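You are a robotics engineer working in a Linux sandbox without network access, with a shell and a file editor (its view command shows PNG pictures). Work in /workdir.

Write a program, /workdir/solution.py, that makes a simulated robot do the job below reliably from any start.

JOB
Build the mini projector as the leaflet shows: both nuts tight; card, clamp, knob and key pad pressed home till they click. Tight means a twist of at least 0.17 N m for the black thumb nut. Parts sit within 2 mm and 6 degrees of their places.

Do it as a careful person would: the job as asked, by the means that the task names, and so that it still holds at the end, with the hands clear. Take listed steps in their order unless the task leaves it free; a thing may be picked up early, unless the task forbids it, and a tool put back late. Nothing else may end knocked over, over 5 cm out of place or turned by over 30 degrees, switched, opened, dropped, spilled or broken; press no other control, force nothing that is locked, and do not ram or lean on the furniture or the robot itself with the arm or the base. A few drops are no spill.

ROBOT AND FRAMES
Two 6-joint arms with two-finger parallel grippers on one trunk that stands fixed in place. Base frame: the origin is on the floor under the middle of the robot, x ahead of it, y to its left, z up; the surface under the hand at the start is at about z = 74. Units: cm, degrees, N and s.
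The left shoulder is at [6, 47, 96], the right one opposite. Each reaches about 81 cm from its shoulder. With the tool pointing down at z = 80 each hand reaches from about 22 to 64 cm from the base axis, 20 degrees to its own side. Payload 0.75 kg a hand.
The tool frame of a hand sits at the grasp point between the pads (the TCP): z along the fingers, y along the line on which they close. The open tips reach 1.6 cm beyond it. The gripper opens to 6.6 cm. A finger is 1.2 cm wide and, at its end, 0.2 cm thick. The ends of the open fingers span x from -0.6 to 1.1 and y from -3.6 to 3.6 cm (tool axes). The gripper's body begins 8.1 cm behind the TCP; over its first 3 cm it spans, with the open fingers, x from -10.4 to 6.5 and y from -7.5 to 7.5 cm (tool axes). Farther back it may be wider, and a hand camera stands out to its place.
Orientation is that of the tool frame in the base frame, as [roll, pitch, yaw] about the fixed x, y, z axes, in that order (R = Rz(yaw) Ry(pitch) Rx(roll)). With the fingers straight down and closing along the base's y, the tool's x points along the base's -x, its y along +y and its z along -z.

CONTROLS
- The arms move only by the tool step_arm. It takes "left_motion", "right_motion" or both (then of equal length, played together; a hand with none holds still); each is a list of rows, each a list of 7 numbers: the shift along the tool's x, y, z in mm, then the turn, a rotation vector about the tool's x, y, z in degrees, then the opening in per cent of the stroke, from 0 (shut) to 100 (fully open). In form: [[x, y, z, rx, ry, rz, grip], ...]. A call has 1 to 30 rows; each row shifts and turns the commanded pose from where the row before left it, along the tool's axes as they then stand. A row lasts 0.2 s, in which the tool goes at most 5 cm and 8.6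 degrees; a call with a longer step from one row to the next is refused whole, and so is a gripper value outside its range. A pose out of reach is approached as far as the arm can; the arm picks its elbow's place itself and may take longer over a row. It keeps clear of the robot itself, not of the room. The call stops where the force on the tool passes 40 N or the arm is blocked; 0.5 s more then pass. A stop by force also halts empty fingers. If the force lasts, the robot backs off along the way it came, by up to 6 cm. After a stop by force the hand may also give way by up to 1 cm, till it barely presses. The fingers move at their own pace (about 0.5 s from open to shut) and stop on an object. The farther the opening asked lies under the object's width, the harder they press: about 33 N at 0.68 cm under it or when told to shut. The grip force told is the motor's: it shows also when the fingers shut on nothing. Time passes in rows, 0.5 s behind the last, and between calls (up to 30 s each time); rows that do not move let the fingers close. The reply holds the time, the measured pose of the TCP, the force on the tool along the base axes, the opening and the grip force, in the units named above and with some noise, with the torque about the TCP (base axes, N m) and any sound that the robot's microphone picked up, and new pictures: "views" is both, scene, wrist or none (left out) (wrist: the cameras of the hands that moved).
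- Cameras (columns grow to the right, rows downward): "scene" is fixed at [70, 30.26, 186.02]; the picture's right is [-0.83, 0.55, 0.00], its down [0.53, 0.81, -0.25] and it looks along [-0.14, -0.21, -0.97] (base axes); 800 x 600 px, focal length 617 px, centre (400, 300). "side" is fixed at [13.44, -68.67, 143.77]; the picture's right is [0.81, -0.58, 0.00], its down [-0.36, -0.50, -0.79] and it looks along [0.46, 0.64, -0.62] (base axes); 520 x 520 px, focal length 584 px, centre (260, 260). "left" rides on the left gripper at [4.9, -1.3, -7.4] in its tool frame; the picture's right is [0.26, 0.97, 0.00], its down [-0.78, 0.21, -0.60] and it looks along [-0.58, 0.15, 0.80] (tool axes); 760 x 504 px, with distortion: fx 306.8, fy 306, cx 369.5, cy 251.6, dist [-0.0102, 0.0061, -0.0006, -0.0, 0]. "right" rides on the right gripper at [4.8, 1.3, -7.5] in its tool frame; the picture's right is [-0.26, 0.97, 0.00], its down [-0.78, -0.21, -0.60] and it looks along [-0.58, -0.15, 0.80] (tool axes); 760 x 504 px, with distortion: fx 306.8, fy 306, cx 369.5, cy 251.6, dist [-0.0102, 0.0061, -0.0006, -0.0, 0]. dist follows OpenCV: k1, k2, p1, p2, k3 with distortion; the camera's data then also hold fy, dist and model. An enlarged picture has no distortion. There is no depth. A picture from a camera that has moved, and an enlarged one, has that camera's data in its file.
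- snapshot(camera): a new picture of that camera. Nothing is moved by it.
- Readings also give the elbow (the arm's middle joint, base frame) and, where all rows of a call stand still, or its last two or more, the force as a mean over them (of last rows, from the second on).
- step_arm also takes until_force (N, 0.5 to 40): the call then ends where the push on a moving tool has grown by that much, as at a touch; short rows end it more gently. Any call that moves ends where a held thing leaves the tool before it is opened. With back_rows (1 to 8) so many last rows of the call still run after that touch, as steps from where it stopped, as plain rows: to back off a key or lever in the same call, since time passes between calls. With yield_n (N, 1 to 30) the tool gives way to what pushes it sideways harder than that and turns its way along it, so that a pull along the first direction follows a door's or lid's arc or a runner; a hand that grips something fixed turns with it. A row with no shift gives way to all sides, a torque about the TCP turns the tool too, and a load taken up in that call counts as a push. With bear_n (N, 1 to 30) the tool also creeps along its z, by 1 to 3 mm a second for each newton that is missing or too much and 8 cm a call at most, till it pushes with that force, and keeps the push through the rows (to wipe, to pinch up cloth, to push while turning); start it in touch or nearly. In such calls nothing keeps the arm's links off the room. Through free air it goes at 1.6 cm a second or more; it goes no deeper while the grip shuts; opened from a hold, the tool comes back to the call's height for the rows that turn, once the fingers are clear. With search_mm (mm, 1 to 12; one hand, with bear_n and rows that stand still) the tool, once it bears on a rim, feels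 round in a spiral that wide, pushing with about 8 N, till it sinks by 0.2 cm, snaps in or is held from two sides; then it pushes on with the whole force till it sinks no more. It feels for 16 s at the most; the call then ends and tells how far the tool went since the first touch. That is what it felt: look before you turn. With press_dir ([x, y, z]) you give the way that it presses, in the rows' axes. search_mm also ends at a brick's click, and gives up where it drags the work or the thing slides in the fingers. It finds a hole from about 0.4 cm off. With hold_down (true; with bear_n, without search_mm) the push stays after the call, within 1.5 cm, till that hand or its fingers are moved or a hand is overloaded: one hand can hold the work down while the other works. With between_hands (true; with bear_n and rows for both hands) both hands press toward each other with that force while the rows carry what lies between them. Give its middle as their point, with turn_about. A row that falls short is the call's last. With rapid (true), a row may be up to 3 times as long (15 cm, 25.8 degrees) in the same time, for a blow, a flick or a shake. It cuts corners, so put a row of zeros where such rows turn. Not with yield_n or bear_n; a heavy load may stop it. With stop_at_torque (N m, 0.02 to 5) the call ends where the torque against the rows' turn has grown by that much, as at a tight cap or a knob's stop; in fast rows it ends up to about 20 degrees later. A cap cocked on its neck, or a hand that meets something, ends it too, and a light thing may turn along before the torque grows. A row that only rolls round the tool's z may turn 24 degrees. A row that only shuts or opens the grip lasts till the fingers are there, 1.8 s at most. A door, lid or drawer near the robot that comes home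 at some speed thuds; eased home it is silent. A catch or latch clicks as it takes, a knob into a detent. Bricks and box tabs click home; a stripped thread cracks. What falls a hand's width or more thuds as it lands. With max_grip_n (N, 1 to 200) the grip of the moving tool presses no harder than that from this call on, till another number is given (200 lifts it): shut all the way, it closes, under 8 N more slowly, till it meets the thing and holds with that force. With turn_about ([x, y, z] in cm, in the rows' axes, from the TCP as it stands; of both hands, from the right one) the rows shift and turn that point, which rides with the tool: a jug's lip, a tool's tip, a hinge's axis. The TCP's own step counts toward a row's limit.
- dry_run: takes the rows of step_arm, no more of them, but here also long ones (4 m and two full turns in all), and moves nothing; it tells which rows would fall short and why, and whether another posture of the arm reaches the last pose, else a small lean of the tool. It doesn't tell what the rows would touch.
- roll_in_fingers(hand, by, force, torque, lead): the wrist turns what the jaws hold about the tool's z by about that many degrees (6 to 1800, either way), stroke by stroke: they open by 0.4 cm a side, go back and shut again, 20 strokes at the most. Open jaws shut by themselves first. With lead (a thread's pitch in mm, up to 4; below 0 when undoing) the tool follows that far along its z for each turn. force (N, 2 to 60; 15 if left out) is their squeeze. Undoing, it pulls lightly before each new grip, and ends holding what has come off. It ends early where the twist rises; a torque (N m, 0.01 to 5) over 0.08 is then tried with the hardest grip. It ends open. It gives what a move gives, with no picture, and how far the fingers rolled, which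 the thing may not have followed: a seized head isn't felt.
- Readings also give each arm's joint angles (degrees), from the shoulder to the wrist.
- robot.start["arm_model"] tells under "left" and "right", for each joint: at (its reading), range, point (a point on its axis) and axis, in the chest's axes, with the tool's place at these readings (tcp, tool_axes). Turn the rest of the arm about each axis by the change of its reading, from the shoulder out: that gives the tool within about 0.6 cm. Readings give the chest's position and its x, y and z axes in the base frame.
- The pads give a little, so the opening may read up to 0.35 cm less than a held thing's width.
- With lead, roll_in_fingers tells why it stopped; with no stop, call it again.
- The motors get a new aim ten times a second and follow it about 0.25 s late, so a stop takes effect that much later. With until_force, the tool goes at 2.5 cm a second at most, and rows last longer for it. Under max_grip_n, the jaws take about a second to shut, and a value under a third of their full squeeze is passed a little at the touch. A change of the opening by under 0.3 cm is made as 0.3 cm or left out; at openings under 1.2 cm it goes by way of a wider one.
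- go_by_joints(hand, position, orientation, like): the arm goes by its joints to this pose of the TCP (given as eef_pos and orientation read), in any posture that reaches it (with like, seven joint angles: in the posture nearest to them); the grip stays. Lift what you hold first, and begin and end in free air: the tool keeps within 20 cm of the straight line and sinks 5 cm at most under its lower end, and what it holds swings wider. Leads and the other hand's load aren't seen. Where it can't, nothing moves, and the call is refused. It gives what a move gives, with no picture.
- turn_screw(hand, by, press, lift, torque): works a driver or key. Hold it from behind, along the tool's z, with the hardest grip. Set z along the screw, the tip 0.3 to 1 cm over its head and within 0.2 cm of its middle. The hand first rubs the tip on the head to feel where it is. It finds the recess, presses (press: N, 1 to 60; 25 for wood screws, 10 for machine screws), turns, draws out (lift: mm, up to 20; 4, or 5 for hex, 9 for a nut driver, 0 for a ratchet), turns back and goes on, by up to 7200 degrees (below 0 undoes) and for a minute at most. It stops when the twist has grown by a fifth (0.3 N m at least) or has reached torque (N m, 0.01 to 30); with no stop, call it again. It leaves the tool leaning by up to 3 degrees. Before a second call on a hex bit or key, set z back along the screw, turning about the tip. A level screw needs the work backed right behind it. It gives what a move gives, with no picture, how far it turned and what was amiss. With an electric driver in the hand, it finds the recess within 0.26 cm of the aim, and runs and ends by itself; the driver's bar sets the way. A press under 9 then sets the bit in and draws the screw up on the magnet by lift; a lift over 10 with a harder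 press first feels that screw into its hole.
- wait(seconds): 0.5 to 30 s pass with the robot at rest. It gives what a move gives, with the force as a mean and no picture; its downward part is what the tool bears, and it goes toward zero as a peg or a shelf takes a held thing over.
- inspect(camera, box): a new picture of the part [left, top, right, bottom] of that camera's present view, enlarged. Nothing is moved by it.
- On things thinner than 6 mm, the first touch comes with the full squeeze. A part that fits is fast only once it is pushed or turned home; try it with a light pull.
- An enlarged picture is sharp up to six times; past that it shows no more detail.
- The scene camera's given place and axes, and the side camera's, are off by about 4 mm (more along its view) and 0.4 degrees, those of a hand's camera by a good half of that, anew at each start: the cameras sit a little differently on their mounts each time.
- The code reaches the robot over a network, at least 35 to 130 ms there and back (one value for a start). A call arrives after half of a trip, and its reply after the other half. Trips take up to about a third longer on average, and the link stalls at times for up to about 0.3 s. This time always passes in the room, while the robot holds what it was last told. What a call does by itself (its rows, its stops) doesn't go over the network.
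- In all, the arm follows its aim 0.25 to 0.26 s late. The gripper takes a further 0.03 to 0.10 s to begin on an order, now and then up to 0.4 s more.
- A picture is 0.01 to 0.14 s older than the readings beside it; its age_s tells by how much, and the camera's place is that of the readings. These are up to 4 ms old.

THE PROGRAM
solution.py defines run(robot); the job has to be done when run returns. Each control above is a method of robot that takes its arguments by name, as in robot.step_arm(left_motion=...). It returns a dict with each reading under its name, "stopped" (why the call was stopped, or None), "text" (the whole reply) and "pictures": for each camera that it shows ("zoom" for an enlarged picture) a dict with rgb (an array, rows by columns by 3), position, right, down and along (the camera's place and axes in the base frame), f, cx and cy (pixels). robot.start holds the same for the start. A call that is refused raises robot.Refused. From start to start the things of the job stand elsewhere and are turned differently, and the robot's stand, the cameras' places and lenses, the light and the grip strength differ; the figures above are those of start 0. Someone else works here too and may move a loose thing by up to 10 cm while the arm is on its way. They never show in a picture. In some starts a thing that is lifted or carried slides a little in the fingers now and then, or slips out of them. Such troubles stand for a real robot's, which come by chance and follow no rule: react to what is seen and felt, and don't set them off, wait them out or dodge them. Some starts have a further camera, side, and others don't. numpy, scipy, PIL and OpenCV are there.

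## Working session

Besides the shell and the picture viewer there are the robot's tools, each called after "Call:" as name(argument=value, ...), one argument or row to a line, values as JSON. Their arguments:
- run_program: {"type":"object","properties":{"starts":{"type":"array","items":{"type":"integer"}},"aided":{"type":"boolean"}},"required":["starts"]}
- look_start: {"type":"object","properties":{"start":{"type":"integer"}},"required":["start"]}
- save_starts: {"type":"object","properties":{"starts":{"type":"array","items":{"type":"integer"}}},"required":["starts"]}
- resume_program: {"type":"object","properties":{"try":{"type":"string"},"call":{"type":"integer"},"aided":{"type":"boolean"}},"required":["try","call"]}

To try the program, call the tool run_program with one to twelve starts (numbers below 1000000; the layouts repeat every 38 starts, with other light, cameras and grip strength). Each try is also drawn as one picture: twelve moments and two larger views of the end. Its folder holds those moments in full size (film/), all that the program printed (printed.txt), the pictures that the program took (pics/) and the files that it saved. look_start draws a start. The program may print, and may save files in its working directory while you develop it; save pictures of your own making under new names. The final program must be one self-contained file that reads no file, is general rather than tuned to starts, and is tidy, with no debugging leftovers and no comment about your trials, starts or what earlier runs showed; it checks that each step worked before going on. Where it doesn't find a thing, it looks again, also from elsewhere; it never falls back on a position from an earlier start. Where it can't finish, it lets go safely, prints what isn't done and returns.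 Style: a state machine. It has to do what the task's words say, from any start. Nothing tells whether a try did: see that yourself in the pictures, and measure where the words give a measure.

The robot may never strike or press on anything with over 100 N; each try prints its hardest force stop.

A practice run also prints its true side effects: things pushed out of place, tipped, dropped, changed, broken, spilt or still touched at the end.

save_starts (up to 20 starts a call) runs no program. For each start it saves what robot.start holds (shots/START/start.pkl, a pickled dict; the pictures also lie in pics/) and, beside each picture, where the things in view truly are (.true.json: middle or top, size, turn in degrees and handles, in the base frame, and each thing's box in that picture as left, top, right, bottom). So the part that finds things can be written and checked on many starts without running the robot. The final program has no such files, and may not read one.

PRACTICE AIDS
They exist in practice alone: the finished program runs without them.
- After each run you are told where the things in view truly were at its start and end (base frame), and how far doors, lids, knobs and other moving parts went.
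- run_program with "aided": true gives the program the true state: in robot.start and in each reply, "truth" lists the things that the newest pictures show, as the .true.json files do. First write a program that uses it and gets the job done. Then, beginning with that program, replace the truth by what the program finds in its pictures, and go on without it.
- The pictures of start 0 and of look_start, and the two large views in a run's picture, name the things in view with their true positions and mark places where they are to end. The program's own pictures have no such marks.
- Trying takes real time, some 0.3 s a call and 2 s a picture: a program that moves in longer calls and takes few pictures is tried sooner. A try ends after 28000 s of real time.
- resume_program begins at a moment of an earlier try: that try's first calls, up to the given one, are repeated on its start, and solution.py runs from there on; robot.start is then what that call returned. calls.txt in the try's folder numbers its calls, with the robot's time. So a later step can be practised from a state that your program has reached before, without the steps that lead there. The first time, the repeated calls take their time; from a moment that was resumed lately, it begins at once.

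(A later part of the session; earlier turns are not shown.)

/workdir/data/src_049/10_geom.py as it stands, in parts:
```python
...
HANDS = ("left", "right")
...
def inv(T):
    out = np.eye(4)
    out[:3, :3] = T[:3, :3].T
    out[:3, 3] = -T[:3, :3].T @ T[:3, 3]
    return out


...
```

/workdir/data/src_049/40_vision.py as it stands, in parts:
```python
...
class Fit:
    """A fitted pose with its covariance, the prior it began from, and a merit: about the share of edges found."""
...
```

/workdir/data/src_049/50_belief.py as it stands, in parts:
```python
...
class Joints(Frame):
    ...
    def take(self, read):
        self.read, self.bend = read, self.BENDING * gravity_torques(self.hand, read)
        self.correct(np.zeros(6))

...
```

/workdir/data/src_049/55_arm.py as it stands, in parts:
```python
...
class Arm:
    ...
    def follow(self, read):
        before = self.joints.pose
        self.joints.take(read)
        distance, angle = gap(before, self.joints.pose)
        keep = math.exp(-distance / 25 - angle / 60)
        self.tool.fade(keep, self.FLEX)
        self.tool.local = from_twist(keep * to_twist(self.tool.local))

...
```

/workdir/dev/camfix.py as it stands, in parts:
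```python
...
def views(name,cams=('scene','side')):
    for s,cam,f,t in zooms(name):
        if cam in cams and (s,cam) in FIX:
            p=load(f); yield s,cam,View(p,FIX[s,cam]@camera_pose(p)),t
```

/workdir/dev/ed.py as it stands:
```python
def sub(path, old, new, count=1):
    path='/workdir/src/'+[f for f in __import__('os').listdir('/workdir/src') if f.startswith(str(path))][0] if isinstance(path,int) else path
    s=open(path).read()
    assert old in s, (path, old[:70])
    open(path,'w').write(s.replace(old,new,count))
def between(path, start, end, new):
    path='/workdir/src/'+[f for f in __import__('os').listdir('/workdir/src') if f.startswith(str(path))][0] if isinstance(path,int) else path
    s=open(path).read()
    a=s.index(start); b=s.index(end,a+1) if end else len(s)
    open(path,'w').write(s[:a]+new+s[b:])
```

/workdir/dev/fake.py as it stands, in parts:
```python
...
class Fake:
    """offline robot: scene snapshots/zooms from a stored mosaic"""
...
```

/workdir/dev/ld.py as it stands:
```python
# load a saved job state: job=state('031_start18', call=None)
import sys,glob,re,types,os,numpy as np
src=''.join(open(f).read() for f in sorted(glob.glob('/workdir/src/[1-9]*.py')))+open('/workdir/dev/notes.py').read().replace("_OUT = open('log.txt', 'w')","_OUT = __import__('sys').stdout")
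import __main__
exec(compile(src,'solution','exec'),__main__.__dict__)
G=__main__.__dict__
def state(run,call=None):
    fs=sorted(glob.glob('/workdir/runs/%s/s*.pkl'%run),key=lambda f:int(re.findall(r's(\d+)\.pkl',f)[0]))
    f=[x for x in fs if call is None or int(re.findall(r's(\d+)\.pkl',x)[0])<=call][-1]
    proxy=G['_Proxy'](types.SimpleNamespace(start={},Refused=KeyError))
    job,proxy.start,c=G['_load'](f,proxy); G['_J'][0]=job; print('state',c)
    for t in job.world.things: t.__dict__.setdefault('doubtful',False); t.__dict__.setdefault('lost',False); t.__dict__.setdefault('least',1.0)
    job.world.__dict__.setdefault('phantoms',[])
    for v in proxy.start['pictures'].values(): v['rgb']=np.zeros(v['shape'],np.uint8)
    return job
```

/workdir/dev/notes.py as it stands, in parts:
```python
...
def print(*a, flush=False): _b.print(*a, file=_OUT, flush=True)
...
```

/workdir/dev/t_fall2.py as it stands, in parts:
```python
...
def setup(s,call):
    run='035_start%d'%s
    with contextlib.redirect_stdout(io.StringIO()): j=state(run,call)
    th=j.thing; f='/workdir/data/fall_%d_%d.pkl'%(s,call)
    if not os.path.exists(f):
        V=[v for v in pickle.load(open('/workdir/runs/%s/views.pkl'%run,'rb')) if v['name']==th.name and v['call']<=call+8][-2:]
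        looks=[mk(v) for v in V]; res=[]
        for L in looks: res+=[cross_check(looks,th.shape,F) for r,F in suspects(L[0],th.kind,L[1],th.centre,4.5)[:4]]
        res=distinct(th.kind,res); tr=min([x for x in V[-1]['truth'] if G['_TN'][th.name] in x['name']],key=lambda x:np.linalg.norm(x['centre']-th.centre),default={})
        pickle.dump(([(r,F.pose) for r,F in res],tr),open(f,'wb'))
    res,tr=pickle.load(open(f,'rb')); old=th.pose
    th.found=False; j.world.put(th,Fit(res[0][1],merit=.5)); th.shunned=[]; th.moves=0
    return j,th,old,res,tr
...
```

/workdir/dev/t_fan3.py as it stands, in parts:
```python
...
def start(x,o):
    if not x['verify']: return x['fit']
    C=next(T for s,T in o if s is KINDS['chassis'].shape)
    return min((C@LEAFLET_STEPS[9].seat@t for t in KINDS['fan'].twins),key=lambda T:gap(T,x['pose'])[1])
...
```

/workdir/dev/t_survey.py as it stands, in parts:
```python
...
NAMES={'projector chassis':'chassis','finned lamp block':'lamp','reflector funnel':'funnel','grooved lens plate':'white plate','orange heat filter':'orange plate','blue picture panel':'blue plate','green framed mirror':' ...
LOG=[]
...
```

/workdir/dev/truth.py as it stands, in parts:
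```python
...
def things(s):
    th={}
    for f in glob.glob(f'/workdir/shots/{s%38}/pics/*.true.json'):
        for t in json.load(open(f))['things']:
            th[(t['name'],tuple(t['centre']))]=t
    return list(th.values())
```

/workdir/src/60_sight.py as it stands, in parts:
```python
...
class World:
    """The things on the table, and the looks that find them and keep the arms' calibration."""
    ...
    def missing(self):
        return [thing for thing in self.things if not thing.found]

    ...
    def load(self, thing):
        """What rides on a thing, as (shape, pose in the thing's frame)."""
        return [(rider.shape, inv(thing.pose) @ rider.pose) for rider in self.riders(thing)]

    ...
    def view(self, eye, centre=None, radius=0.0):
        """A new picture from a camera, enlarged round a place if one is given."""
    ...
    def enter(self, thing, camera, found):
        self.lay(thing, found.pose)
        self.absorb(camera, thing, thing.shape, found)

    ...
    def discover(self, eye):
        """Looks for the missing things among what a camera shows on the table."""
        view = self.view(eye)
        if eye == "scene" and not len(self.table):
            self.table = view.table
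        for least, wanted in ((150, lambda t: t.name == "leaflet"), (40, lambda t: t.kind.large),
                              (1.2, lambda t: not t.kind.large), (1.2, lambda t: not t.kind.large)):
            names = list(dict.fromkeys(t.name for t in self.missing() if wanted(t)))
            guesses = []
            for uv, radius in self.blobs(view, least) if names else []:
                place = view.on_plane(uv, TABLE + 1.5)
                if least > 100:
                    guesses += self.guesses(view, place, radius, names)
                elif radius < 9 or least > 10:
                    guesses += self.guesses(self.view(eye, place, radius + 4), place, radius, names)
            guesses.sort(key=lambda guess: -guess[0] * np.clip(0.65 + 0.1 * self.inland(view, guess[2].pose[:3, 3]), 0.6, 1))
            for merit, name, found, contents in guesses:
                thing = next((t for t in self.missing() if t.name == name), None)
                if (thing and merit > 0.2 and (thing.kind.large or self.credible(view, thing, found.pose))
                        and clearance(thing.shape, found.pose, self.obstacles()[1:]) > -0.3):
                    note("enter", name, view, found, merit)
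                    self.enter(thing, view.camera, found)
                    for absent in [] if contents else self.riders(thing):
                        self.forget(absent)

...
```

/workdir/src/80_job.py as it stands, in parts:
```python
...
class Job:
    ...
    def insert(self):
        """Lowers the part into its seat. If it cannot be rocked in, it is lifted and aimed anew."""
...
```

View /tmp/s.png

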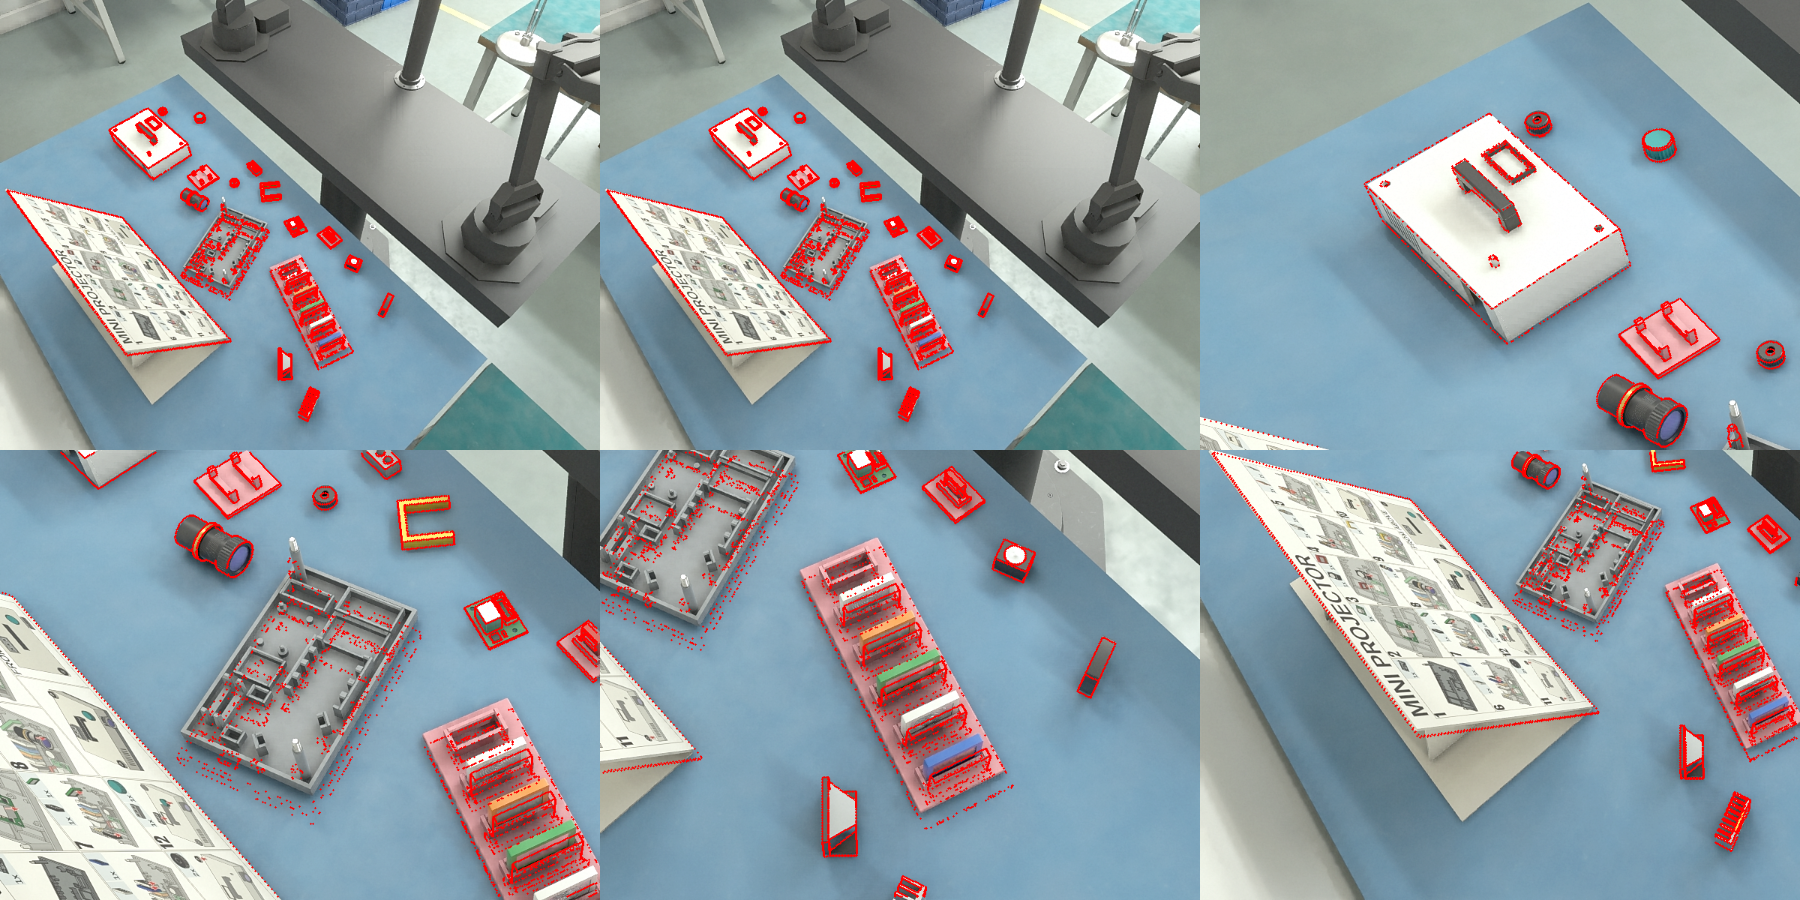

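```bash
cd /workdir; cat src/40_vision.py; cat dev/fake.py; ls shots | wc -l
```

```text
# ---------------------------------------------------------------- pictures and model fitting

class View:
    """A distortion-free picture and the frame of its camera (x right, y down, z ahead)."""

    def __init__(self, picture, camera, usual=None):
        self.rgb = np.ascontiguousarray(picture["rgb"][..., :3])
        self.f = float(picture["f"])
        self.centre = np.array([picture["cx"], picture["cy"]], float) - 0.5
        self.size = np.array(self.rgb.shape[1::-1])
        self.camera, self.usual, self.levels = camera, usual, {}

    @property
    def pose(self):
        return self.camera.pose

    def pixels(self, local):
        return local[..., :2] / np.maximum(local[..., 2:], 0.05) * self.f + self.centre

    def project(self, points):
        return self.pixels(apply(inv(self.pose), points))

    def inside(self, uv, margin=2):
        return ((uv >= margin) & (uv <= self.size - 1 - margin)).all(-1)

    def on_plane(self, uv, z):
        """Where the rays of these pixels meet a level plane."""
        uv = np.asarray(uv, float)
        rays = np.concatenate([(uv - self.centre) / self.f, np.ones(uv.shape[:-1] + (1,))], -1) @ self.pose[:3, :3].T
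        return self.pose[:3, 3] + rays * ((z - self.pose[2, 3]) / np.minimum(rays[..., 2:], -1e-3))

    def scale_at(self, point):
        """Pixels to the centimetre at this place."""
        return self.f / max(1.0, apply(inv(self.pose), point)[2])

    def frozen(self):
        """This view with its camera fixed where it now is."""
        view = copy.copy(self)
        view.camera = types.SimpleNamespace(pose=self.pose)
        return view

    def shrunk(self, factor):
        rgb = cv2.resize(self.rgb, None, fx=factor, fy=factor, interpolation=cv2.INTER_AREA)
        cx, cy = (self.centre + 0.5) * factor
        return View({"rgb": rgb, "f": self.f * factor, "cx": cx, "cy": cy}, self.camera, self.usual)

    def tones(self, blur):
        """The picture's log colours, smoothed by so many pixels."""
        blur = round(blur * 2) / 2
        if blur not in self.levels:
            self.levels[blur] = tone(cv2.GaussianBlur(self.rgb.astype(np.float32), (0, 0), blur))
        return self.levels[blur]

    def bluest(self):
        """The bluest tone of which the view shows much about the table's middle."""
        places = self.on_plane(pixel_grid((0, 0), self.size)[::4, ::4], TABLE)
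        far = np.linalg.norm((places[..., :2] - (44, 0)) / (1, 2), axis=-1)
        some = self.tones(1.0)[::4, ::4][far <= np.percentile(far, 20)]
        return np.median(some[some[:, 1] <= np.percentile(some[:, 1], 35)], axis=0)

    def cloth(self):
        """The tone that the blue table cloth has in this picture, near its usual one under the camera's colour cast."""
        usual, some = self.bluest() if self.usual is None else self.usual, self.tones(1.0)[::3, ::3]
        blue = np.linalg.norm((some - usual)[..., 1:], axis=2) < 0.17
        return np.median(some[blue], axis=0) if blue.mean() > 0.03 else usual

    def departure(self):
        return self.tones(0.5) - self.cloth

    def table(self):
        """The corners, in the base frame, of as much of the table as the view shows."""
        cloth = (np.linalg.norm(self.departure[..., 1:], axis=2) < 0.16).astype(np.uint8)
        cloth = cv2.morphologyEx(cloth, cv2.MORPH_OPEN, np.ones((7, 7), np.uint8))
        _, labels, stats, _ = cv2.connectedComponentsWithStats(cloth)
        wide = 1 + np.flatnonzero(stats[1:, 4] >= 0.15 * stats[1:, 4].max(initial=1))
        rows, columns = np.nonzero(np.isin(labels, wide)[::2, ::2])
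        points = self.on_plane(2.0 * np.c_[columns, rows], TABLE)[:, :2] if len(rows) else np.zeros((0, 2))
        points = points[np.abs(points - (50, 0)).max(1) < 80].astype(np.float32)
        return cv2.convexHull(points)[:, 0] if len(points) else points

    def lookup(self, uv, blur):
        flat = uv.reshape(len(uv), -1, 2).astype(np.float32)
        found = cv2.remap(self.tones(blur), flat, None, cv2.INTER_LINEAR, borderMode=cv2.BORDER_REPLICATE)
        return found.reshape(uv.shape[:-1] + (3,))


def camera_pose(picture):
    u, _, v = np.linalg.svd(np.array([picture["right"], picture["down"], picture["along"]], float).T)
    T = shift(*picture["position"])
    T[:3, :3] = u @ v
    return T


TONE_AXES = np.array([[0.45, 0.45, 0.45], [0.9, 0.0, -0.9], [-0.55, 1.1, -0.55]], np.float32)


def tone(rgb):
    """Lightness and two colour opponents, on a log scale so that light and colour cast are offsets."""
    logs = np.log(np.asarray(rgb, np.float32) + 10)
    return cv2.transform(logs, TONE_AXES) if logs.ndim == 3 else logs @ TONE_AXES.T


def cast(view, items, uv):
    """What the pixels would show of the (shape, pose) items: item index or -1, face, depth, colour."""
    rays = np.c_[(uv - view.centre) / view.f, np.ones(len(uv))].astype(np.float32)
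    depth, owner, face = np.full(len(uv), np.inf, np.float32), np.full(len(uv), -1), np.zeros(len(uv), int)
    if not len(uv):
        return owner, face, depth, np.zeros((0, 3))
    u, v = np.ascontiguousarray(uv.T)
    to_camera = inv(view.pose)
    for k, (shape, pose) in enumerate(items):
        T = to_camera @ pose
        local = apply(T, shape.vertices)
        corners, starts = view.pixels(local), shape.vertex_start[:-1]
        lows, highs = np.minimum.reduceat(corners, starts), np.maximum.reduceat(corners, starts)
        seen = (np.maximum.reduceat(local[:, 2], starts) > 0.1) & (lows < uv.max(0)).all(1) & (highs > uv.min(0)).all(1)
        normals = (shape.planes[:, :3] @ T[:3, :3].T).astype(np.float32)
        outside = (shape.planes[:, 3] - normals @ T[:3, 3]).astype(np.float32)
        for s in np.flatnonzero(seen):
            index = np.flatnonzero((u >= lows[s, 0]) & (u <= highs[s, 0]) & (v >= lows[s, 1]) & (v <= highs[s, 1]))
            if not len(index):
                continue
            a, b = shape.face_start[s], shape.face_start[s + 1]
            slope = normals[a:b] @ rays[index].T
            reach = -outside[a:b, None] / np.where(slope == 0, 1e-9, slope)
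            entry = np.where(slope < 0, reach, -np.inf)
            near = entry.max(0)
            hit = (near < np.where(slope < 0, np.inf, reach).min(0)) & (near > 0) & (near < depth[index] - 1e-3)
            index = index[hit]
            depth[index], owner[index], face[index] = near[hit], k, a + entry[:, hit].argmax(0)
    colour = np.tile(np.array(CLOTH, float), (len(uv), 1))
    for k, (shape, pose) in enumerate(items):
        faces = face[owner == k]
        colour[owner == k] = shape.colours[faces] * (0.68 + 0.32 * shape.planes[faces, :3] @ pose[2, :3])[:, None]
    return owner, face, depth, colour


class Outline:
    """The edges of a posed shape that a view should show, with the colour step expected across each.
    Where the hue changes, lightness is trusted less."""

    def __init__(self, view, shape, pose, others, limit, side=1.3, only=None):
        T = inv(view.pose) @ pose
        facing = ((inv(T)[:3, 3] - shape.samples)[:, None] * shape.normals).sum(2) > 0
        local = apply(T, shape.samples)
        uv = view.pixels(local)
        wanted = np.where(shape.smooth, facing[:, 0] != facing[:, 1], facing.any(1))
        if only is not None:
            wanted &= only(shape.samples)
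        index = np.flatnonzero(wanted & (local[:, 2] > 1) & view.inside(uv, 3))
        index = index[thin(len(index), 3 * limit)]
        local, uv = local[index], uv[index]
        run = view.pixels(local + 0.01 * shape.tangents[index] @ T[:3, :3].T) - uv
        normal = unit(run[:, ::-1] * [1, -1])
        owner, face, _, colour = cast(view, [(shape, pose)] + others, np.vstack([uv - side * normal, uv + side * normal]))
        solid = np.digitize(face, shape.face_start).reshape(2, -1)
        own = (owner == 0).reshape(2, -1) & (solid == np.digitize(shape.links[index, 2], shape.face_start))
        tones = tone(colour).reshape(2, -1, 3)
        trust = np.ones((len(uv), 3), np.float32)
        trust[:, 0] = 1 / np.hypot(1, np.linalg.norm((tones[1] - tones[0])[:, 1:], axis=1) / 0.25)
        step = (tones[1] - tones[0]) * trust
        strength = np.linalg.norm(step, axis=1)
        lengthwise = np.linalg.norm(run, axis=1) * local[:, 2] / view.f > 0.002
        keep = np.flatnonzero(own.any(0) & (strength > 0.1) & lengthwise)
        keep = keep[thin(len(keep), limit)]
        self.view, self.index, self.uv, self.normal = view, index[keep], uv[keep], normal[keep]
        self.step, self.strength = unit(step[keep]).astype(np.float32), strength[keep]
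        self.trust, self.weight = trust[keep, None], np.clip(self.strength / 0.4, 0.3, 1.5)
        self.scale = view.f / local[keep, 2]
        axes = view.pose[:3, :3].T
        slide = (axes[None, :2] - (local[keep, :2] / local[keep, 2:])[:, :, None] * axes[2]) * self.scale[:, None, None]
        lever = (shape.samples[self.index] - shape.centre) @ pose[:3, :3].T
        self.motion = np.concatenate([slide, np.cross(lever[:, None], slide)], 2)

    def response(self, uv, blur):
        """How well the picture shows each edge at its places uv (edges x places x 2), from 0 to 1."""
        reach = self.normal[:, None] * (0.5 + blur)
        seen = (self.view.lookup(uv + reach, blur) - self.view.lookup(uv - reach, blur)) * self.trust
        agree = np.maximum(np.einsum("nkc,nc->nk", seen, self.step), 0)
        agree *= agree ** 2 / (np.einsum("nkc,nkc->nk", seen, seen) + 1e-6)
        return agree ** 2 / (agree ** 2 + (0.03 + 0.2 * self.strength[:, None]) ** 2), agree


def thin(count, limit):
    return np.arange(count) if count <= limit else np.sort(np.random.default_rng(0).choice(count, limit, False))


def nudged(shape, pose, delta):
    """The pose shifted, and turned about the shape's centre, in the frame's own axes."""
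    centre = apply(pose, shape.centre)
    return shift(*centre) @ from_twist(delta) @ shift(*-centre) @ pose


def offset(shape, start, pose):
    centre = apply(start, shape.centre)
    return to_twist(shift(*-centre) @ pose @ inv(start) @ shift(*centre))


def spread(move, rise, tilt, spin):
    """Covariance of a pose from its deviations: level and upright in cm, tilt and spin in degrees."""
    return np.diag(np.square([move, move, rise, tilt * DEG, tilt * DEG, spin * DEG]))


def rough_poses(view, shape, pose, cov, others, count, only=None):
    """The few best alignments found by an annealed search through the prior."""
    edges = Outline(view, shape, pose, others, 160, only=only)
    if len(edges.uv) < 8:
        return []
    root = np.linalg.cholesky(cov)
    motion = (edges.motion @ root).astype(np.float32)
    cells = 20
    cell = max(1.0, 3.0 * np.sqrt((motion ** 2).sum(2)).max(1).mean() / cells)
    grid = np.stack(np.meshgrid(*[np.arange(-cells, cells + 1)] * 2), -1).reshape(-1, 2).astype(np.float32) * cell
    places = edges.uv[:, None].astype(np.float32) + grid
    width = 2 * cells + 1
    patch = (edges.response(places, max(1.0, 0.5 * cell))[0] * (edges.weight / edges.weight.sum())[:, None])
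    patch = patch.reshape(-1, width).astype(np.float32)
    wide = cv2.blur(cv2.dilate(patch, np.ones((3, 3), np.uint8)), (3, 3))
    base = (np.arange(len(motion)) * width * width).astype(np.int32)
    steps_u, steps_v = motion[:, 0].T / cell, motion[:, 1].T / cell

    def rate(trials, table):
        u = np.clip(trials @ steps_u + (cells + 0.5), 0, width - 1).astype(np.int32)
        v = np.clip(trials @ steps_v + (cells + 0.5), 0, width - 1).astype(np.int32)
        return table.ravel().take(base + v * width + u).sum(1) - 0.004 * (trials ** 2).sum(1)

    rng = np.random.default_rng(1)
    metric = np.einsum("nia,nib->ab", motion, motion) / len(motion) / cell ** 2
    trials = (rng.standard_normal((2500, 6)) * 1.25).astype(np.float32)
    trials[0] = 0
    for size, table, kept in ((None, wide, 40), (1.5, wide, 16), (0.9, patch, 8), (0.5, patch, count)):
        if size:
            jitter = np.linalg.cholesky(np.linalg.inv(metric / size ** 2 + 4 * np.eye(6)))
            copies = np.repeat(trials, 1000 // len(trials), 0)
            trials = np.vstack([trials, copies + rng.standard_normal(copies.shape) @ jitter.T]).astype(np.float32)
        scores = rate(trials, table)
        best = []
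        while len(best) < kept and scores.max() > -1:
            best.append((scores.max(), trials[scores.argmax()]))
            apart = trials - best[-1][1]
            scores[((apart @ metric) * apart).sum(1) < 9] = -1
        trials = np.array([t for _, t in best])
    return [nudged(shape, pose, root @ t) for score, t in best if score > 0.72 * best[0][0]]


class Fit:
    """A fitted pose with its covariance, the prior it began from, and a merit: about the share of edges found."""

    def __init__(self, pose, cov=None, start=None, prior=None, merit=0.0):
        self.pose, self.cov, self.start, self.prior, self.merit = pose, cov, start, prior, merit


def edge_matches(edges, reach):
    """Candidate places along each edge's normal and how strongly the picture supports them."""
    pitch = max(0.5, reach / 12)
    steps = np.arange(-reach, reach + 0.01, pitch)
    level, raw = edges.response(edges.uv[:, None] + steps[None, :, None] * edges.normal[:, None], max(1.0, pitch))
    before, middle, after = raw[:, :-2], raw[:, 1:-1], raw[:, 2:]
    peak = (middle >= before) & (middle > after)
    fine = 0.5 * (before - after) / np.minimum(before - 2 * middle + after, -1e-6)
    return steps[1:-1] + pitch * np.where(peak, fine, 0), level[:, 1:-1] * peak


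def refine(view, shape, pose, start, cov, others, reaches, limit=400, only=None):
    """Robust least squares on the edges, with the prior (start, cov)."""
    prior = np.linalg.inv(cov)
    for reach in reaches:
        edges = Outline(view, shape, pose, others, limit, only=only)
        if len(edges.uv) < 8:
            return Fit(pose)
        places, support = edge_matches(edges, reach)
        rows = np.einsum("ni,nia->na", edges.normal, edges.motion)
        weight, slack = edges.weight, 0.7 + 0.008 * edges.scale
        drift, delta = offset(shape, start, pose), np.zeros(6)
        for width in np.geomspace(max(reach / 2.5, 1.0), max(reach / 8, 0.5), 7):
            sigma = np.maximum(width, slack)
            error = places - (rows @ delta)[:, None]
            odds = support * np.exp(-0.5 * (error / sigma[:, None]) ** 2)
            total = odds.sum(1)
            w = weight * total / (total + 0.15) / sigma ** 2 * min(1.0, 100 / len(rows))
            info = (rows.T * w) @ rows + prior
            pull = (odds * error).sum(1) / (total + 1e-9)
            delta = delta + np.linalg.solve(info, rows.T @ (w * pull) - prior @ (drift + delta))
        pose = nudged(shape, pose, delta)
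    drift = offset(shape, start, pose)
    quality = float((weight * odds.max(1)).sum() / weight.sum())
    return Fit(pose, np.linalg.inv(info), start, cov, quality * len(rows) / (len(rows) + 10) - 0.002 * drift @ prior @ drift)


def fit(view, shape, start, cov, others=(), riders=(), count=3, only=None):
    """Aligns a shape with the view. Others stay where they are; riders move with the shape."""
    def context(pose):
        return list(others) + [(s, pose @ T) for s, T in riders]

    rough = rough_poses(view, shape, start, cov, context(start), count, only)
    tried = [refine(view, shape, T, start, cov, context(T), (9,), 200, only) for T in rough]
    if not tried:
        return Fit(start)
    best = max(tried, key=lambda f: f.merit)
    return refine(view, shape, best.pose, start, cov, context(best.pose), (6, 3.5), only=only)
from dbg import *
class Fake:
    """offline robot: scene snapshots/zooms from a stored mosaic"""
    Refused=RuntimeError
    def __init__(s,n):
        d=f'/workdir/data/survey_start{n}'; L=pickle.load(open(d+'/log.pkl','rb')); s.start=L['start']; s.q=L['q']
        fs=sorted(glob.glob(d+'/pics/*zoom.png')); s.P=P=[load(f) for f in fs]; T=[p['rgb'].astype(np.float32) for p in P[:16]]
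        A=[];b=[]
        for j in range(4):
            for i in range(4):
                k=4*j+i
                for k2,e1,e2 in ((k+1,T[k][:,-2:],T[(k+1)%16][:,:2]) if i<3 else (None,)*3,(k+4,T[k][-2:],T[(k+4)%16][:2]) if j<3 else (None,)*3):
                    if k2: r=np.zeros(16); r[k]=1; r[k2]=-1; A.append(r); b.append(np.log(e2.mean((0,1))/e1.mean((0,1))))
        g=np.exp(np.linalg.lstsq(np.array(A),np.array(b),rcond=None)[0])
        s.M=np.vstack([np.hstack([(T[4*j+i]*g[4*j+i]).clip(0,255).astype(np.uint8) for i in range(4)]) for j in range(4)]); s.n=0
    def inspect(s,camera,box):
        l,t,r,b=box; p=dict(s.P[0]); k=800/(r-l); s.n+=1
        p.update(rgb=cv2.resize(s.M[4*t:4*b,4*l:4*r],(800,int(round((b-t)*k))),interpolation=cv2.INTER_AREA if k<4 else cv2.INTER_LINEAR),f=p['f']/4*k,cx=(400-l)*k,cy=(300-t)*k)
        return dict(pictures=dict(zoom=p),text="")
61
```

```bash
cd /workdir/dev; cat dbg.py | head -30; cat lib.py | head; ls ../data | grep survey | wc -l; cat > t_surv2.py <<'E'
# residual of each entered thing against a fresh fit in the same scene view (mm)
from t_survey import *
for s in map(int,sys.argv[1].split(',')):
    r=Fake(s); w=World(r); LOG.clear()
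    for h in HANDS: w.arms[h].follow(r.q[h])
    w.discover('scene'); E={}
    for t in things(s):
        c=[x for x in w.things if x.name==NAMES[t['name']] and x.known]
        if c: x=min(c,key=lambda x:np.linalg.norm(x.centre-t['centre'])); E[x.name]=(x.centre-t['centre'])[:2]
    m=np.median(list(E.values()),0)
    print(s,'median',m.round(1),'rel',' '.join('%s %.1f'%(n,np.linalg.norm(E[n]-m)) for n in ('chassis','cover','mirror','card') if n in E),'missing',[t.name for t in w.missing()],flush=True)
E
export OMP_NUM_THREADS=1 OPENBLAS_NUM_THREADS=1; (timeout 560 python t_surv2.py 0,1,2,3,4,5,6,7,8,9,10,11 > /tmp/b1.txt &  timeout 560 python t_surv2.py 12,13,14,15,16,17,18,19,20,21,22,34 > /tmp/b2.txt; wait); cat /tmp/b1.txt /tmp/b2.txt
```

```text
from lib import *
from ds import *
import pickle,time
np.set_printoptions(precision=3,suppress=True,linewidth=200)
def gam(im,g=0.65): return (255*(im/255.)**g).astype(np.uint8)
def ortho(v,T,xr,yr,z,res=0.015,grid=1.0):
    xs=np.arange(xr[0],xr[1],res); ys=np.arange(yr[1],yr[0],-res)
    G=np.stack(list(np.meshgrid(xs,ys))+[np.full((len(ys),len(xs)),z)],-1)
    im=gam(cv2.remap(v.rgb,v.project(apply(T,G)).astype(np.float32),None,cv2.INTER_CUBIC))
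    for x in np.arange(np.ceil(xr[0]),xr[1],grid):
        for y in np.arange(np.ceil(yr[0]),yr[1],grid):
            cv2.circle(im,(int(round((x-xr[0])/res)),int(round((yr[1]-y)/res))),1,(255,0,0) if x and y else (255,255,0),-1)
        cv2.putText(im,'%g'%x,(int((x-xr[0])/res)-6,12),0,0.4,(255,255,0))
    for y in np.arange(np.ceil(yr[0]),yr[1],grid): cv2.putText(im,'%g'%y,(2,int((yr[1]-y)/res)+4),0,0.4,(255,255,0))
    return im
def render(v,items,step=2):
    uv=np.stack(np.meshgrid(np.arange(0,v.size[0],step),np.arange(0,v.size[1],step)),-1).astype(float)
    return cast(v,items,uv.reshape(-1,2))[3].reshape(uv.shape[:2]+(3,)).clip(0,255).astype(np.uint8)
def overlay(v,shape,pose,others=(),im=None,col=(255,0,0),limit=3000):
    im=gam(v.rgb) if im is None else im
    o=Outline(v,shape,pose,list(others),limit)
    for u in o.uv: cv2.circle(im,(int(round(u[0])),int(round(u[1]))),0,col,-1) if limit>1000 else cv2.circle(im,(int(round(u[0])),int(round(u[1]))),1,col,-1)
    return im
def cropv(im,v,P,r,n=330):
    u,w=v.project(P); s=v.f*r/np.linalg.norm(P-v.pose[:3,3])
    return cv2.warpAffine(im,np.array([[2*s/n,0,u-s],[0,2*s/n,w-s]]),(n,n),flags=cv2.WARP_INVERSE_MAP|cv2.INTER_LINEAR)
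def tpose(t): return shift(t['centre'][0],t['centre'][1],t['foot_top_z'][0] if 'foot_top_z' in t else 74)@turn(2,t['yaw'])
import types
def V(p,pose=None): return View(p,types.SimpleNamespace(pose=camera_pose(p) if pose is None else pose))
import glob as _g
for _f in sorted(_g.glob('/workdir/src/[0-9]*.py')):
    exec(compile(open(_f).read(),_f,'exec'),globals())
6Traceback (most recent call last):
  File "/workdir/dev/t_surv2.py", line 4, in <module>
    r=Fake(s); w=World(r); LOG.clear()
  File "/workdir/dev/fake.py", line 6, in __init__
    d=f'/workdir/data/survey_start{n}'; L=pickle.load(open(d+'/log.pkl','rb')); s.start=L['start']; s.q=L['q']
                                                      ~~~~^^^^^^^^^^^^^^^^^^^
FileNotFoundError: [Errno 2] No such file or directory: '/workdir/data/survey_start0/log.pkl'
Traceback (most recent call last):
  File "/workdir/dev/t_surv2.py", line 4, in <module>
    r=Fake(s); w=World(r); LOG.clear()
  File "/workdir/dev/fake.py", line 6, in __init__
    d=f'/workdir/data/survey_start{n}'; L=pickle.load(open(d+'/log.pkl','rb')); s.start=L['start']; s.q=L['q']
                                                      ~~~~^^^^^^^^^^^^^^^^^^^
FileNotFoundError: [Errno 2] No such file or directory: '/workdir/data/survey_start12/log.pkl'
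```

```bash
cd /workdir/dev; cat > t_surv3.py <<'E'
# replay the survey of a saved dev run from its stored zooms; errors of the things relative to their median
import sys; sys.path.insert(0,'/workdir/dev')
from ld import *
import json,cv2,pickle,io,contextlib
def pic(f):
    d=json.load(open(f)); d['rgb']=cv2.imread(f.replace('.json','.png'))[...,::-1].copy(); return d
class Replay:
    Refused=KeyError
    def __init__(s,run,start,last):
        s.start=dict(start,pictures={k:pic('/workdir/runs/%s/pics/000_%s.json'%(run,k)) for k in start['pictures']})
        s.fs=[f for f in sorted(glob.glob('/workdir/runs/%s/pics/*_zoom.json'%run)) if int(os.path.basename(f)[:3])<=last+2]
        s.meta=[json.load(open(f)) for f in s.fs]
    def inspect(s,camera,box):
        p=s.start['pictures'][camera]; l,t,r,b=box; want=np.array([l,t,r,b],float)
        def err(m):
            k=m['f']/p['f']; l2,t2=p['cx']-m['cx']/k,p['cy']-m['cy']/k
            return np.abs(np.array([l2,t2,l2+800/k,t2+600/k])-want).sum()+1000*(np.linalg.norm(np.array(m['position'])-p['position'])>1)
        i=min(range(len(s.fs)),key=lambda i:err(s.meta[i])); return dict(pictures=dict(zoom=pic(s.fs[i])),text='')
G['note']=lambda *a:None
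for run in sys.argv[1:]:
    c=min(int(re.findall(r's(\d+)\.pkl',f)[0]) for f in glob.glob('/workdir/runs/%s/s*.pkl'%run))
    with contextlib.redirect_stdout(io.StringIO()): old=state(run,c)
    truth=pickle.load(open('/workdir/runs/%s/views.pkl'%run,'rb'))[0]['truth']
    w=G['World'](Replay(run,old.robot.start,c))
    for h in w.arms: w.arms[h].joints.take(old.arms[h].joints.read)
    w.discover('scene')
    for tag,world in (('old',old.world),('new',w)):
        E={}
        for x in world.things:
            cs=[np.array(t['centre']) for t in truth if G['_TN'].get(x.name,'#') in t['name']]
            if x.known and cs: E[x.name]=min((x.centre-p for p in cs),key=np.linalg.norm)[:2] if x.name!='nut' else None
        E={k:v for k,v in E.items() if v is not None}; m=np.median(list(E.values()),0)
        print(run,tag,'median',m.round(1),'rel',' '.join('%s %.1f'%(n,np.linalg.norm(E[n]-m)) for n in ('chassis','cover','mirror','card','lens','fan','clamp','board') if n in E),'missing',[t.name for t in world.missing()],flush=True)
E
python - <<'E'
from ed import *
sub(40,'''        self.pose, self.cov, self.start, self.prior, self.merit = pose, cov, start, prior, merit
''','''        self.pose, self.cov, self.start, self.prior, self.merit = pose, cov, start, prior, merit

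    def moved(self, motion):
        """The same fit once the camera that it was made from is believed to stand elsewhere."""
        return Fit(motion @ self.pose, self.cov, motion @ self.start, self.prior, self.merit)
''')
sub(60,'''            guesses = []
            for uv, radius''','''            guesses, stand = [], view.pose
            for uv, radius''')
sub(60,'''                    self.enter(thing, view.camera, found)
                    for absent''','''                    self.enter(thing, view.camera, found.moved(view.pose @ inv(stand)))
                    for absent''')
E
export OMP_NUM_THREADS=1 OPENBLAS_NUM_THREADS=1; (timeout 570 python t_surv3.py 050_start224 050_start213 050_start214 050_start215 050_start216 050_start217 > /tmp/b1.txt 2>&1 &  timeout 570 python t_surv3.py 050_start218 050_start219 050_start220 050_start221 050_start222 050_start223 > /tmp/b2.txt 2>&1; wait); cat /tmp/b1.txt /tmp/b2.txt
```

```text
050_start224 old median [-0.8  0.8] rel chassis 2.1 cover 0.5 mirror 0.8 card 0.3 lens 0.2 fan 0.4 clamp 0.1 board 0.1 missing []
050_start224 new median [-0.6  0.8] rel chassis 0.5 cover 1.3 mirror 0.0 card 0.2 lens 0.8 fan 0.3 clamp 0.5 board 0.3 missing []
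050_start213 old median [ 0.5 -0.3] rel chassis 0.9 cover 0.2 mirror 0.1 card 0.0 lens 0.3 fan 0.1 clamp 0.2 board 0.1 missing []
050_start213 new median [ 0.3 -0.3] rel chassis 0.1 cover 0.4 mirror 0.1 card 0.0 lens 0.4 clamp 0.2 board 0.1 missing ['fan']
050_start214 old median [0.3 0. ] rel chassis 0.4 cover 0.1 mirror 0.6 card 0.3 lens 0.1 fan 0.2 clamp 0.1 board 0.4 missing []
050_start214 new median [0.2 0.2] rel chassis 0.2 cover 0.4 mirror 0.1 card 0.1 lens 0.4 fan 0.3 clamp 0.3 board 0.1 missing []
050_start215 old median [1.  0.3] rel chassis 0.2 cover 0.5 mirror 0.4 card 0.2 lens 0.0 fan 0.1 clamp 0.1 board 0.1 missing []
050_start215 new median [0.9 0.3] rel chassis 0.2 cover 0.3 mirror 0.1 card 0.1 lens 0.1 fan 0.0 clamp 0.1 board 0.1 missing []
050_start216 old median [-0.3 -0. ] rel chassis 0.3 cover 0.3 mirror 0.1 card 0.1 lens 0.1 fan 0.1 clamp 0.2 board 0.0 missing []
050_start216 new median [-0.3 -0. ] rel chassis 0.1 cover 0.2 mirror 0.0 card 0.1 lens 0.1 fan 0.1 clamp 0.1 board 0.1 missing ['lamp']
050_start217 old median [0.1 0.3] rel chassis 0.3 cover 0.3 mirror 0.3 card 0.0 lens 0.2 fan 0.2 clamp 0.1 board 0.2 missing []
050_start217 new median [0.  0.4] rel chassis 0.1 cover 0.3 mirror 0.1 card 0.1 lens 0.3 fan 0.3 clamp 0.1 board 0.2 missing ['nut']
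050_start218 old median [ 0.2 -0.3] rel chassis 0.6 cover 0.0 mirror 0.5 card 0.1 lens 0.1 fan 0.0 clamp 0.1 board 0.1 missing []
050_start218 new median [ 0.2 -0.3] rel chassis 0.0 cover 0.1 mirror 0.1 card 0.1 lens 0.1 fan 0.1 clamp 0.1 board 0.1 missing []
050_start219 old median [0.4 0.2] rel chassis 0.3 cover 0.1 mirror 0.4 card 0.0 lens 0.1 fan 0.0 clamp 0.1 board 0.1 missing []
050_start219 new median [0.4 0.2] rel chassis 0.1 cover 0.1 mirror 0.0 card 0.0 lens 0.1 fan 0.1 clamp 0.1 board 0.1 missing []
050_start220 old median [-0.4  0.7] rel chassis 0.2 cover 0.1 mirror 0.1 card 0.0 lens 0.1 fan 0.1 clamp 0.1 board 0.2 missing []
050_start220 new median [-0.4  0.7] rel chassis 0.1 cover 0.1 mirror 0.1 card 0.1 lens 0.1 fan 0.0 clamp 0.1 board 0.1 missing ['nut']
050_start221 old median [0.4 0.3] rel chassis 0.1 cover 0.3 mirror 0.2 card 0.1 lens 0.1 fan 0.0 clamp 0.2 board 0.1 missing []
050_start221 new median [0.4 0.3] rel chassis 0.1 cover 0.2 mirror 0.0 card 0.1 lens 0.1 fan 0.1 clamp 0.3 board 0.1 missing []
050_start222 old median [0.6 0.6] rel chassis 0.5 cover 0.1 mirror 0.4 card 0.1 lens 0.0 fan 0.1 clamp 0.2 board 0.0 missing []
050_start222 new median [0.6 0.6] rel chassis 0.1 cover 0.0 mirror 0.1 card 0.0 lens 0.1 fan 0.0 clamp 0.2 board 0.1 missing []
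050_start223 old median [-0.5  0.4] rel chassis 0.5 cover 0.3 mirror 0.5 card 0.1 lens 0.2 fan 0.1 clamp 0.0 board 0.2 missing []
050_start223 new median [-0.5  0.5] rel chassis 0.2 cover 0.3 mirror 0.1 card 0.1 lens 0.3 fan 0.2 clamp 0.2 missing ['board']
```

```bash
cd /workdir; sed -n 1,20p runs/050_start213/calls.txt | cut -c1-150; ls runs/050_start213/pics/*zoom.png | head -30 | xargs -n1 basename | tr '\n' ' '; ls runs/050_start213/pics | wc -l; grep -c inspect runs/050_start213/calls.txt
```

```text
1 3.4 s go_by_joints
2 6.6 s go_by_joints
3 6.7 s inspect
4 7.5 s inspect
5 8.8 s inspect
6 9.8 s inspect
7 11.2 s inspect
8 12.3 s inspect
9 14.5 s inspect
10 16.4 s inspect
11 18.1 s inspect
12 19.2 s inspect
13 20.8 s inspect
14 22.5 s inspect
15 24.5 s inspect
16 25.8 s inspect
17 27.4 s inspect
18 28.9 s inspect
19 30.2 s inspect
20 32.3 s inspect
004_zoom.png 005_zoom.png 006_zoom.png 007_zoom.png 008_zoom.png 009_zoom.png 011_zoom.png 012_zoom.png 013_zoom.png 015_zoom.png 016_zoom.png 017_zoom.png 018_zoom.png 020_zoom.png 021_zoom.png 022_zoom.png 023_zoom.png 025_zoom.png 026_zoom.png 027_zoom.png 028_zoom.png 033_zoom.png 036_zoom.png 038_zoom.png 041_zoom.png 044_zoom.png 047_zoom.png 048_zoom.png 049_zoom.png 050_zoom.png 418
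205
```

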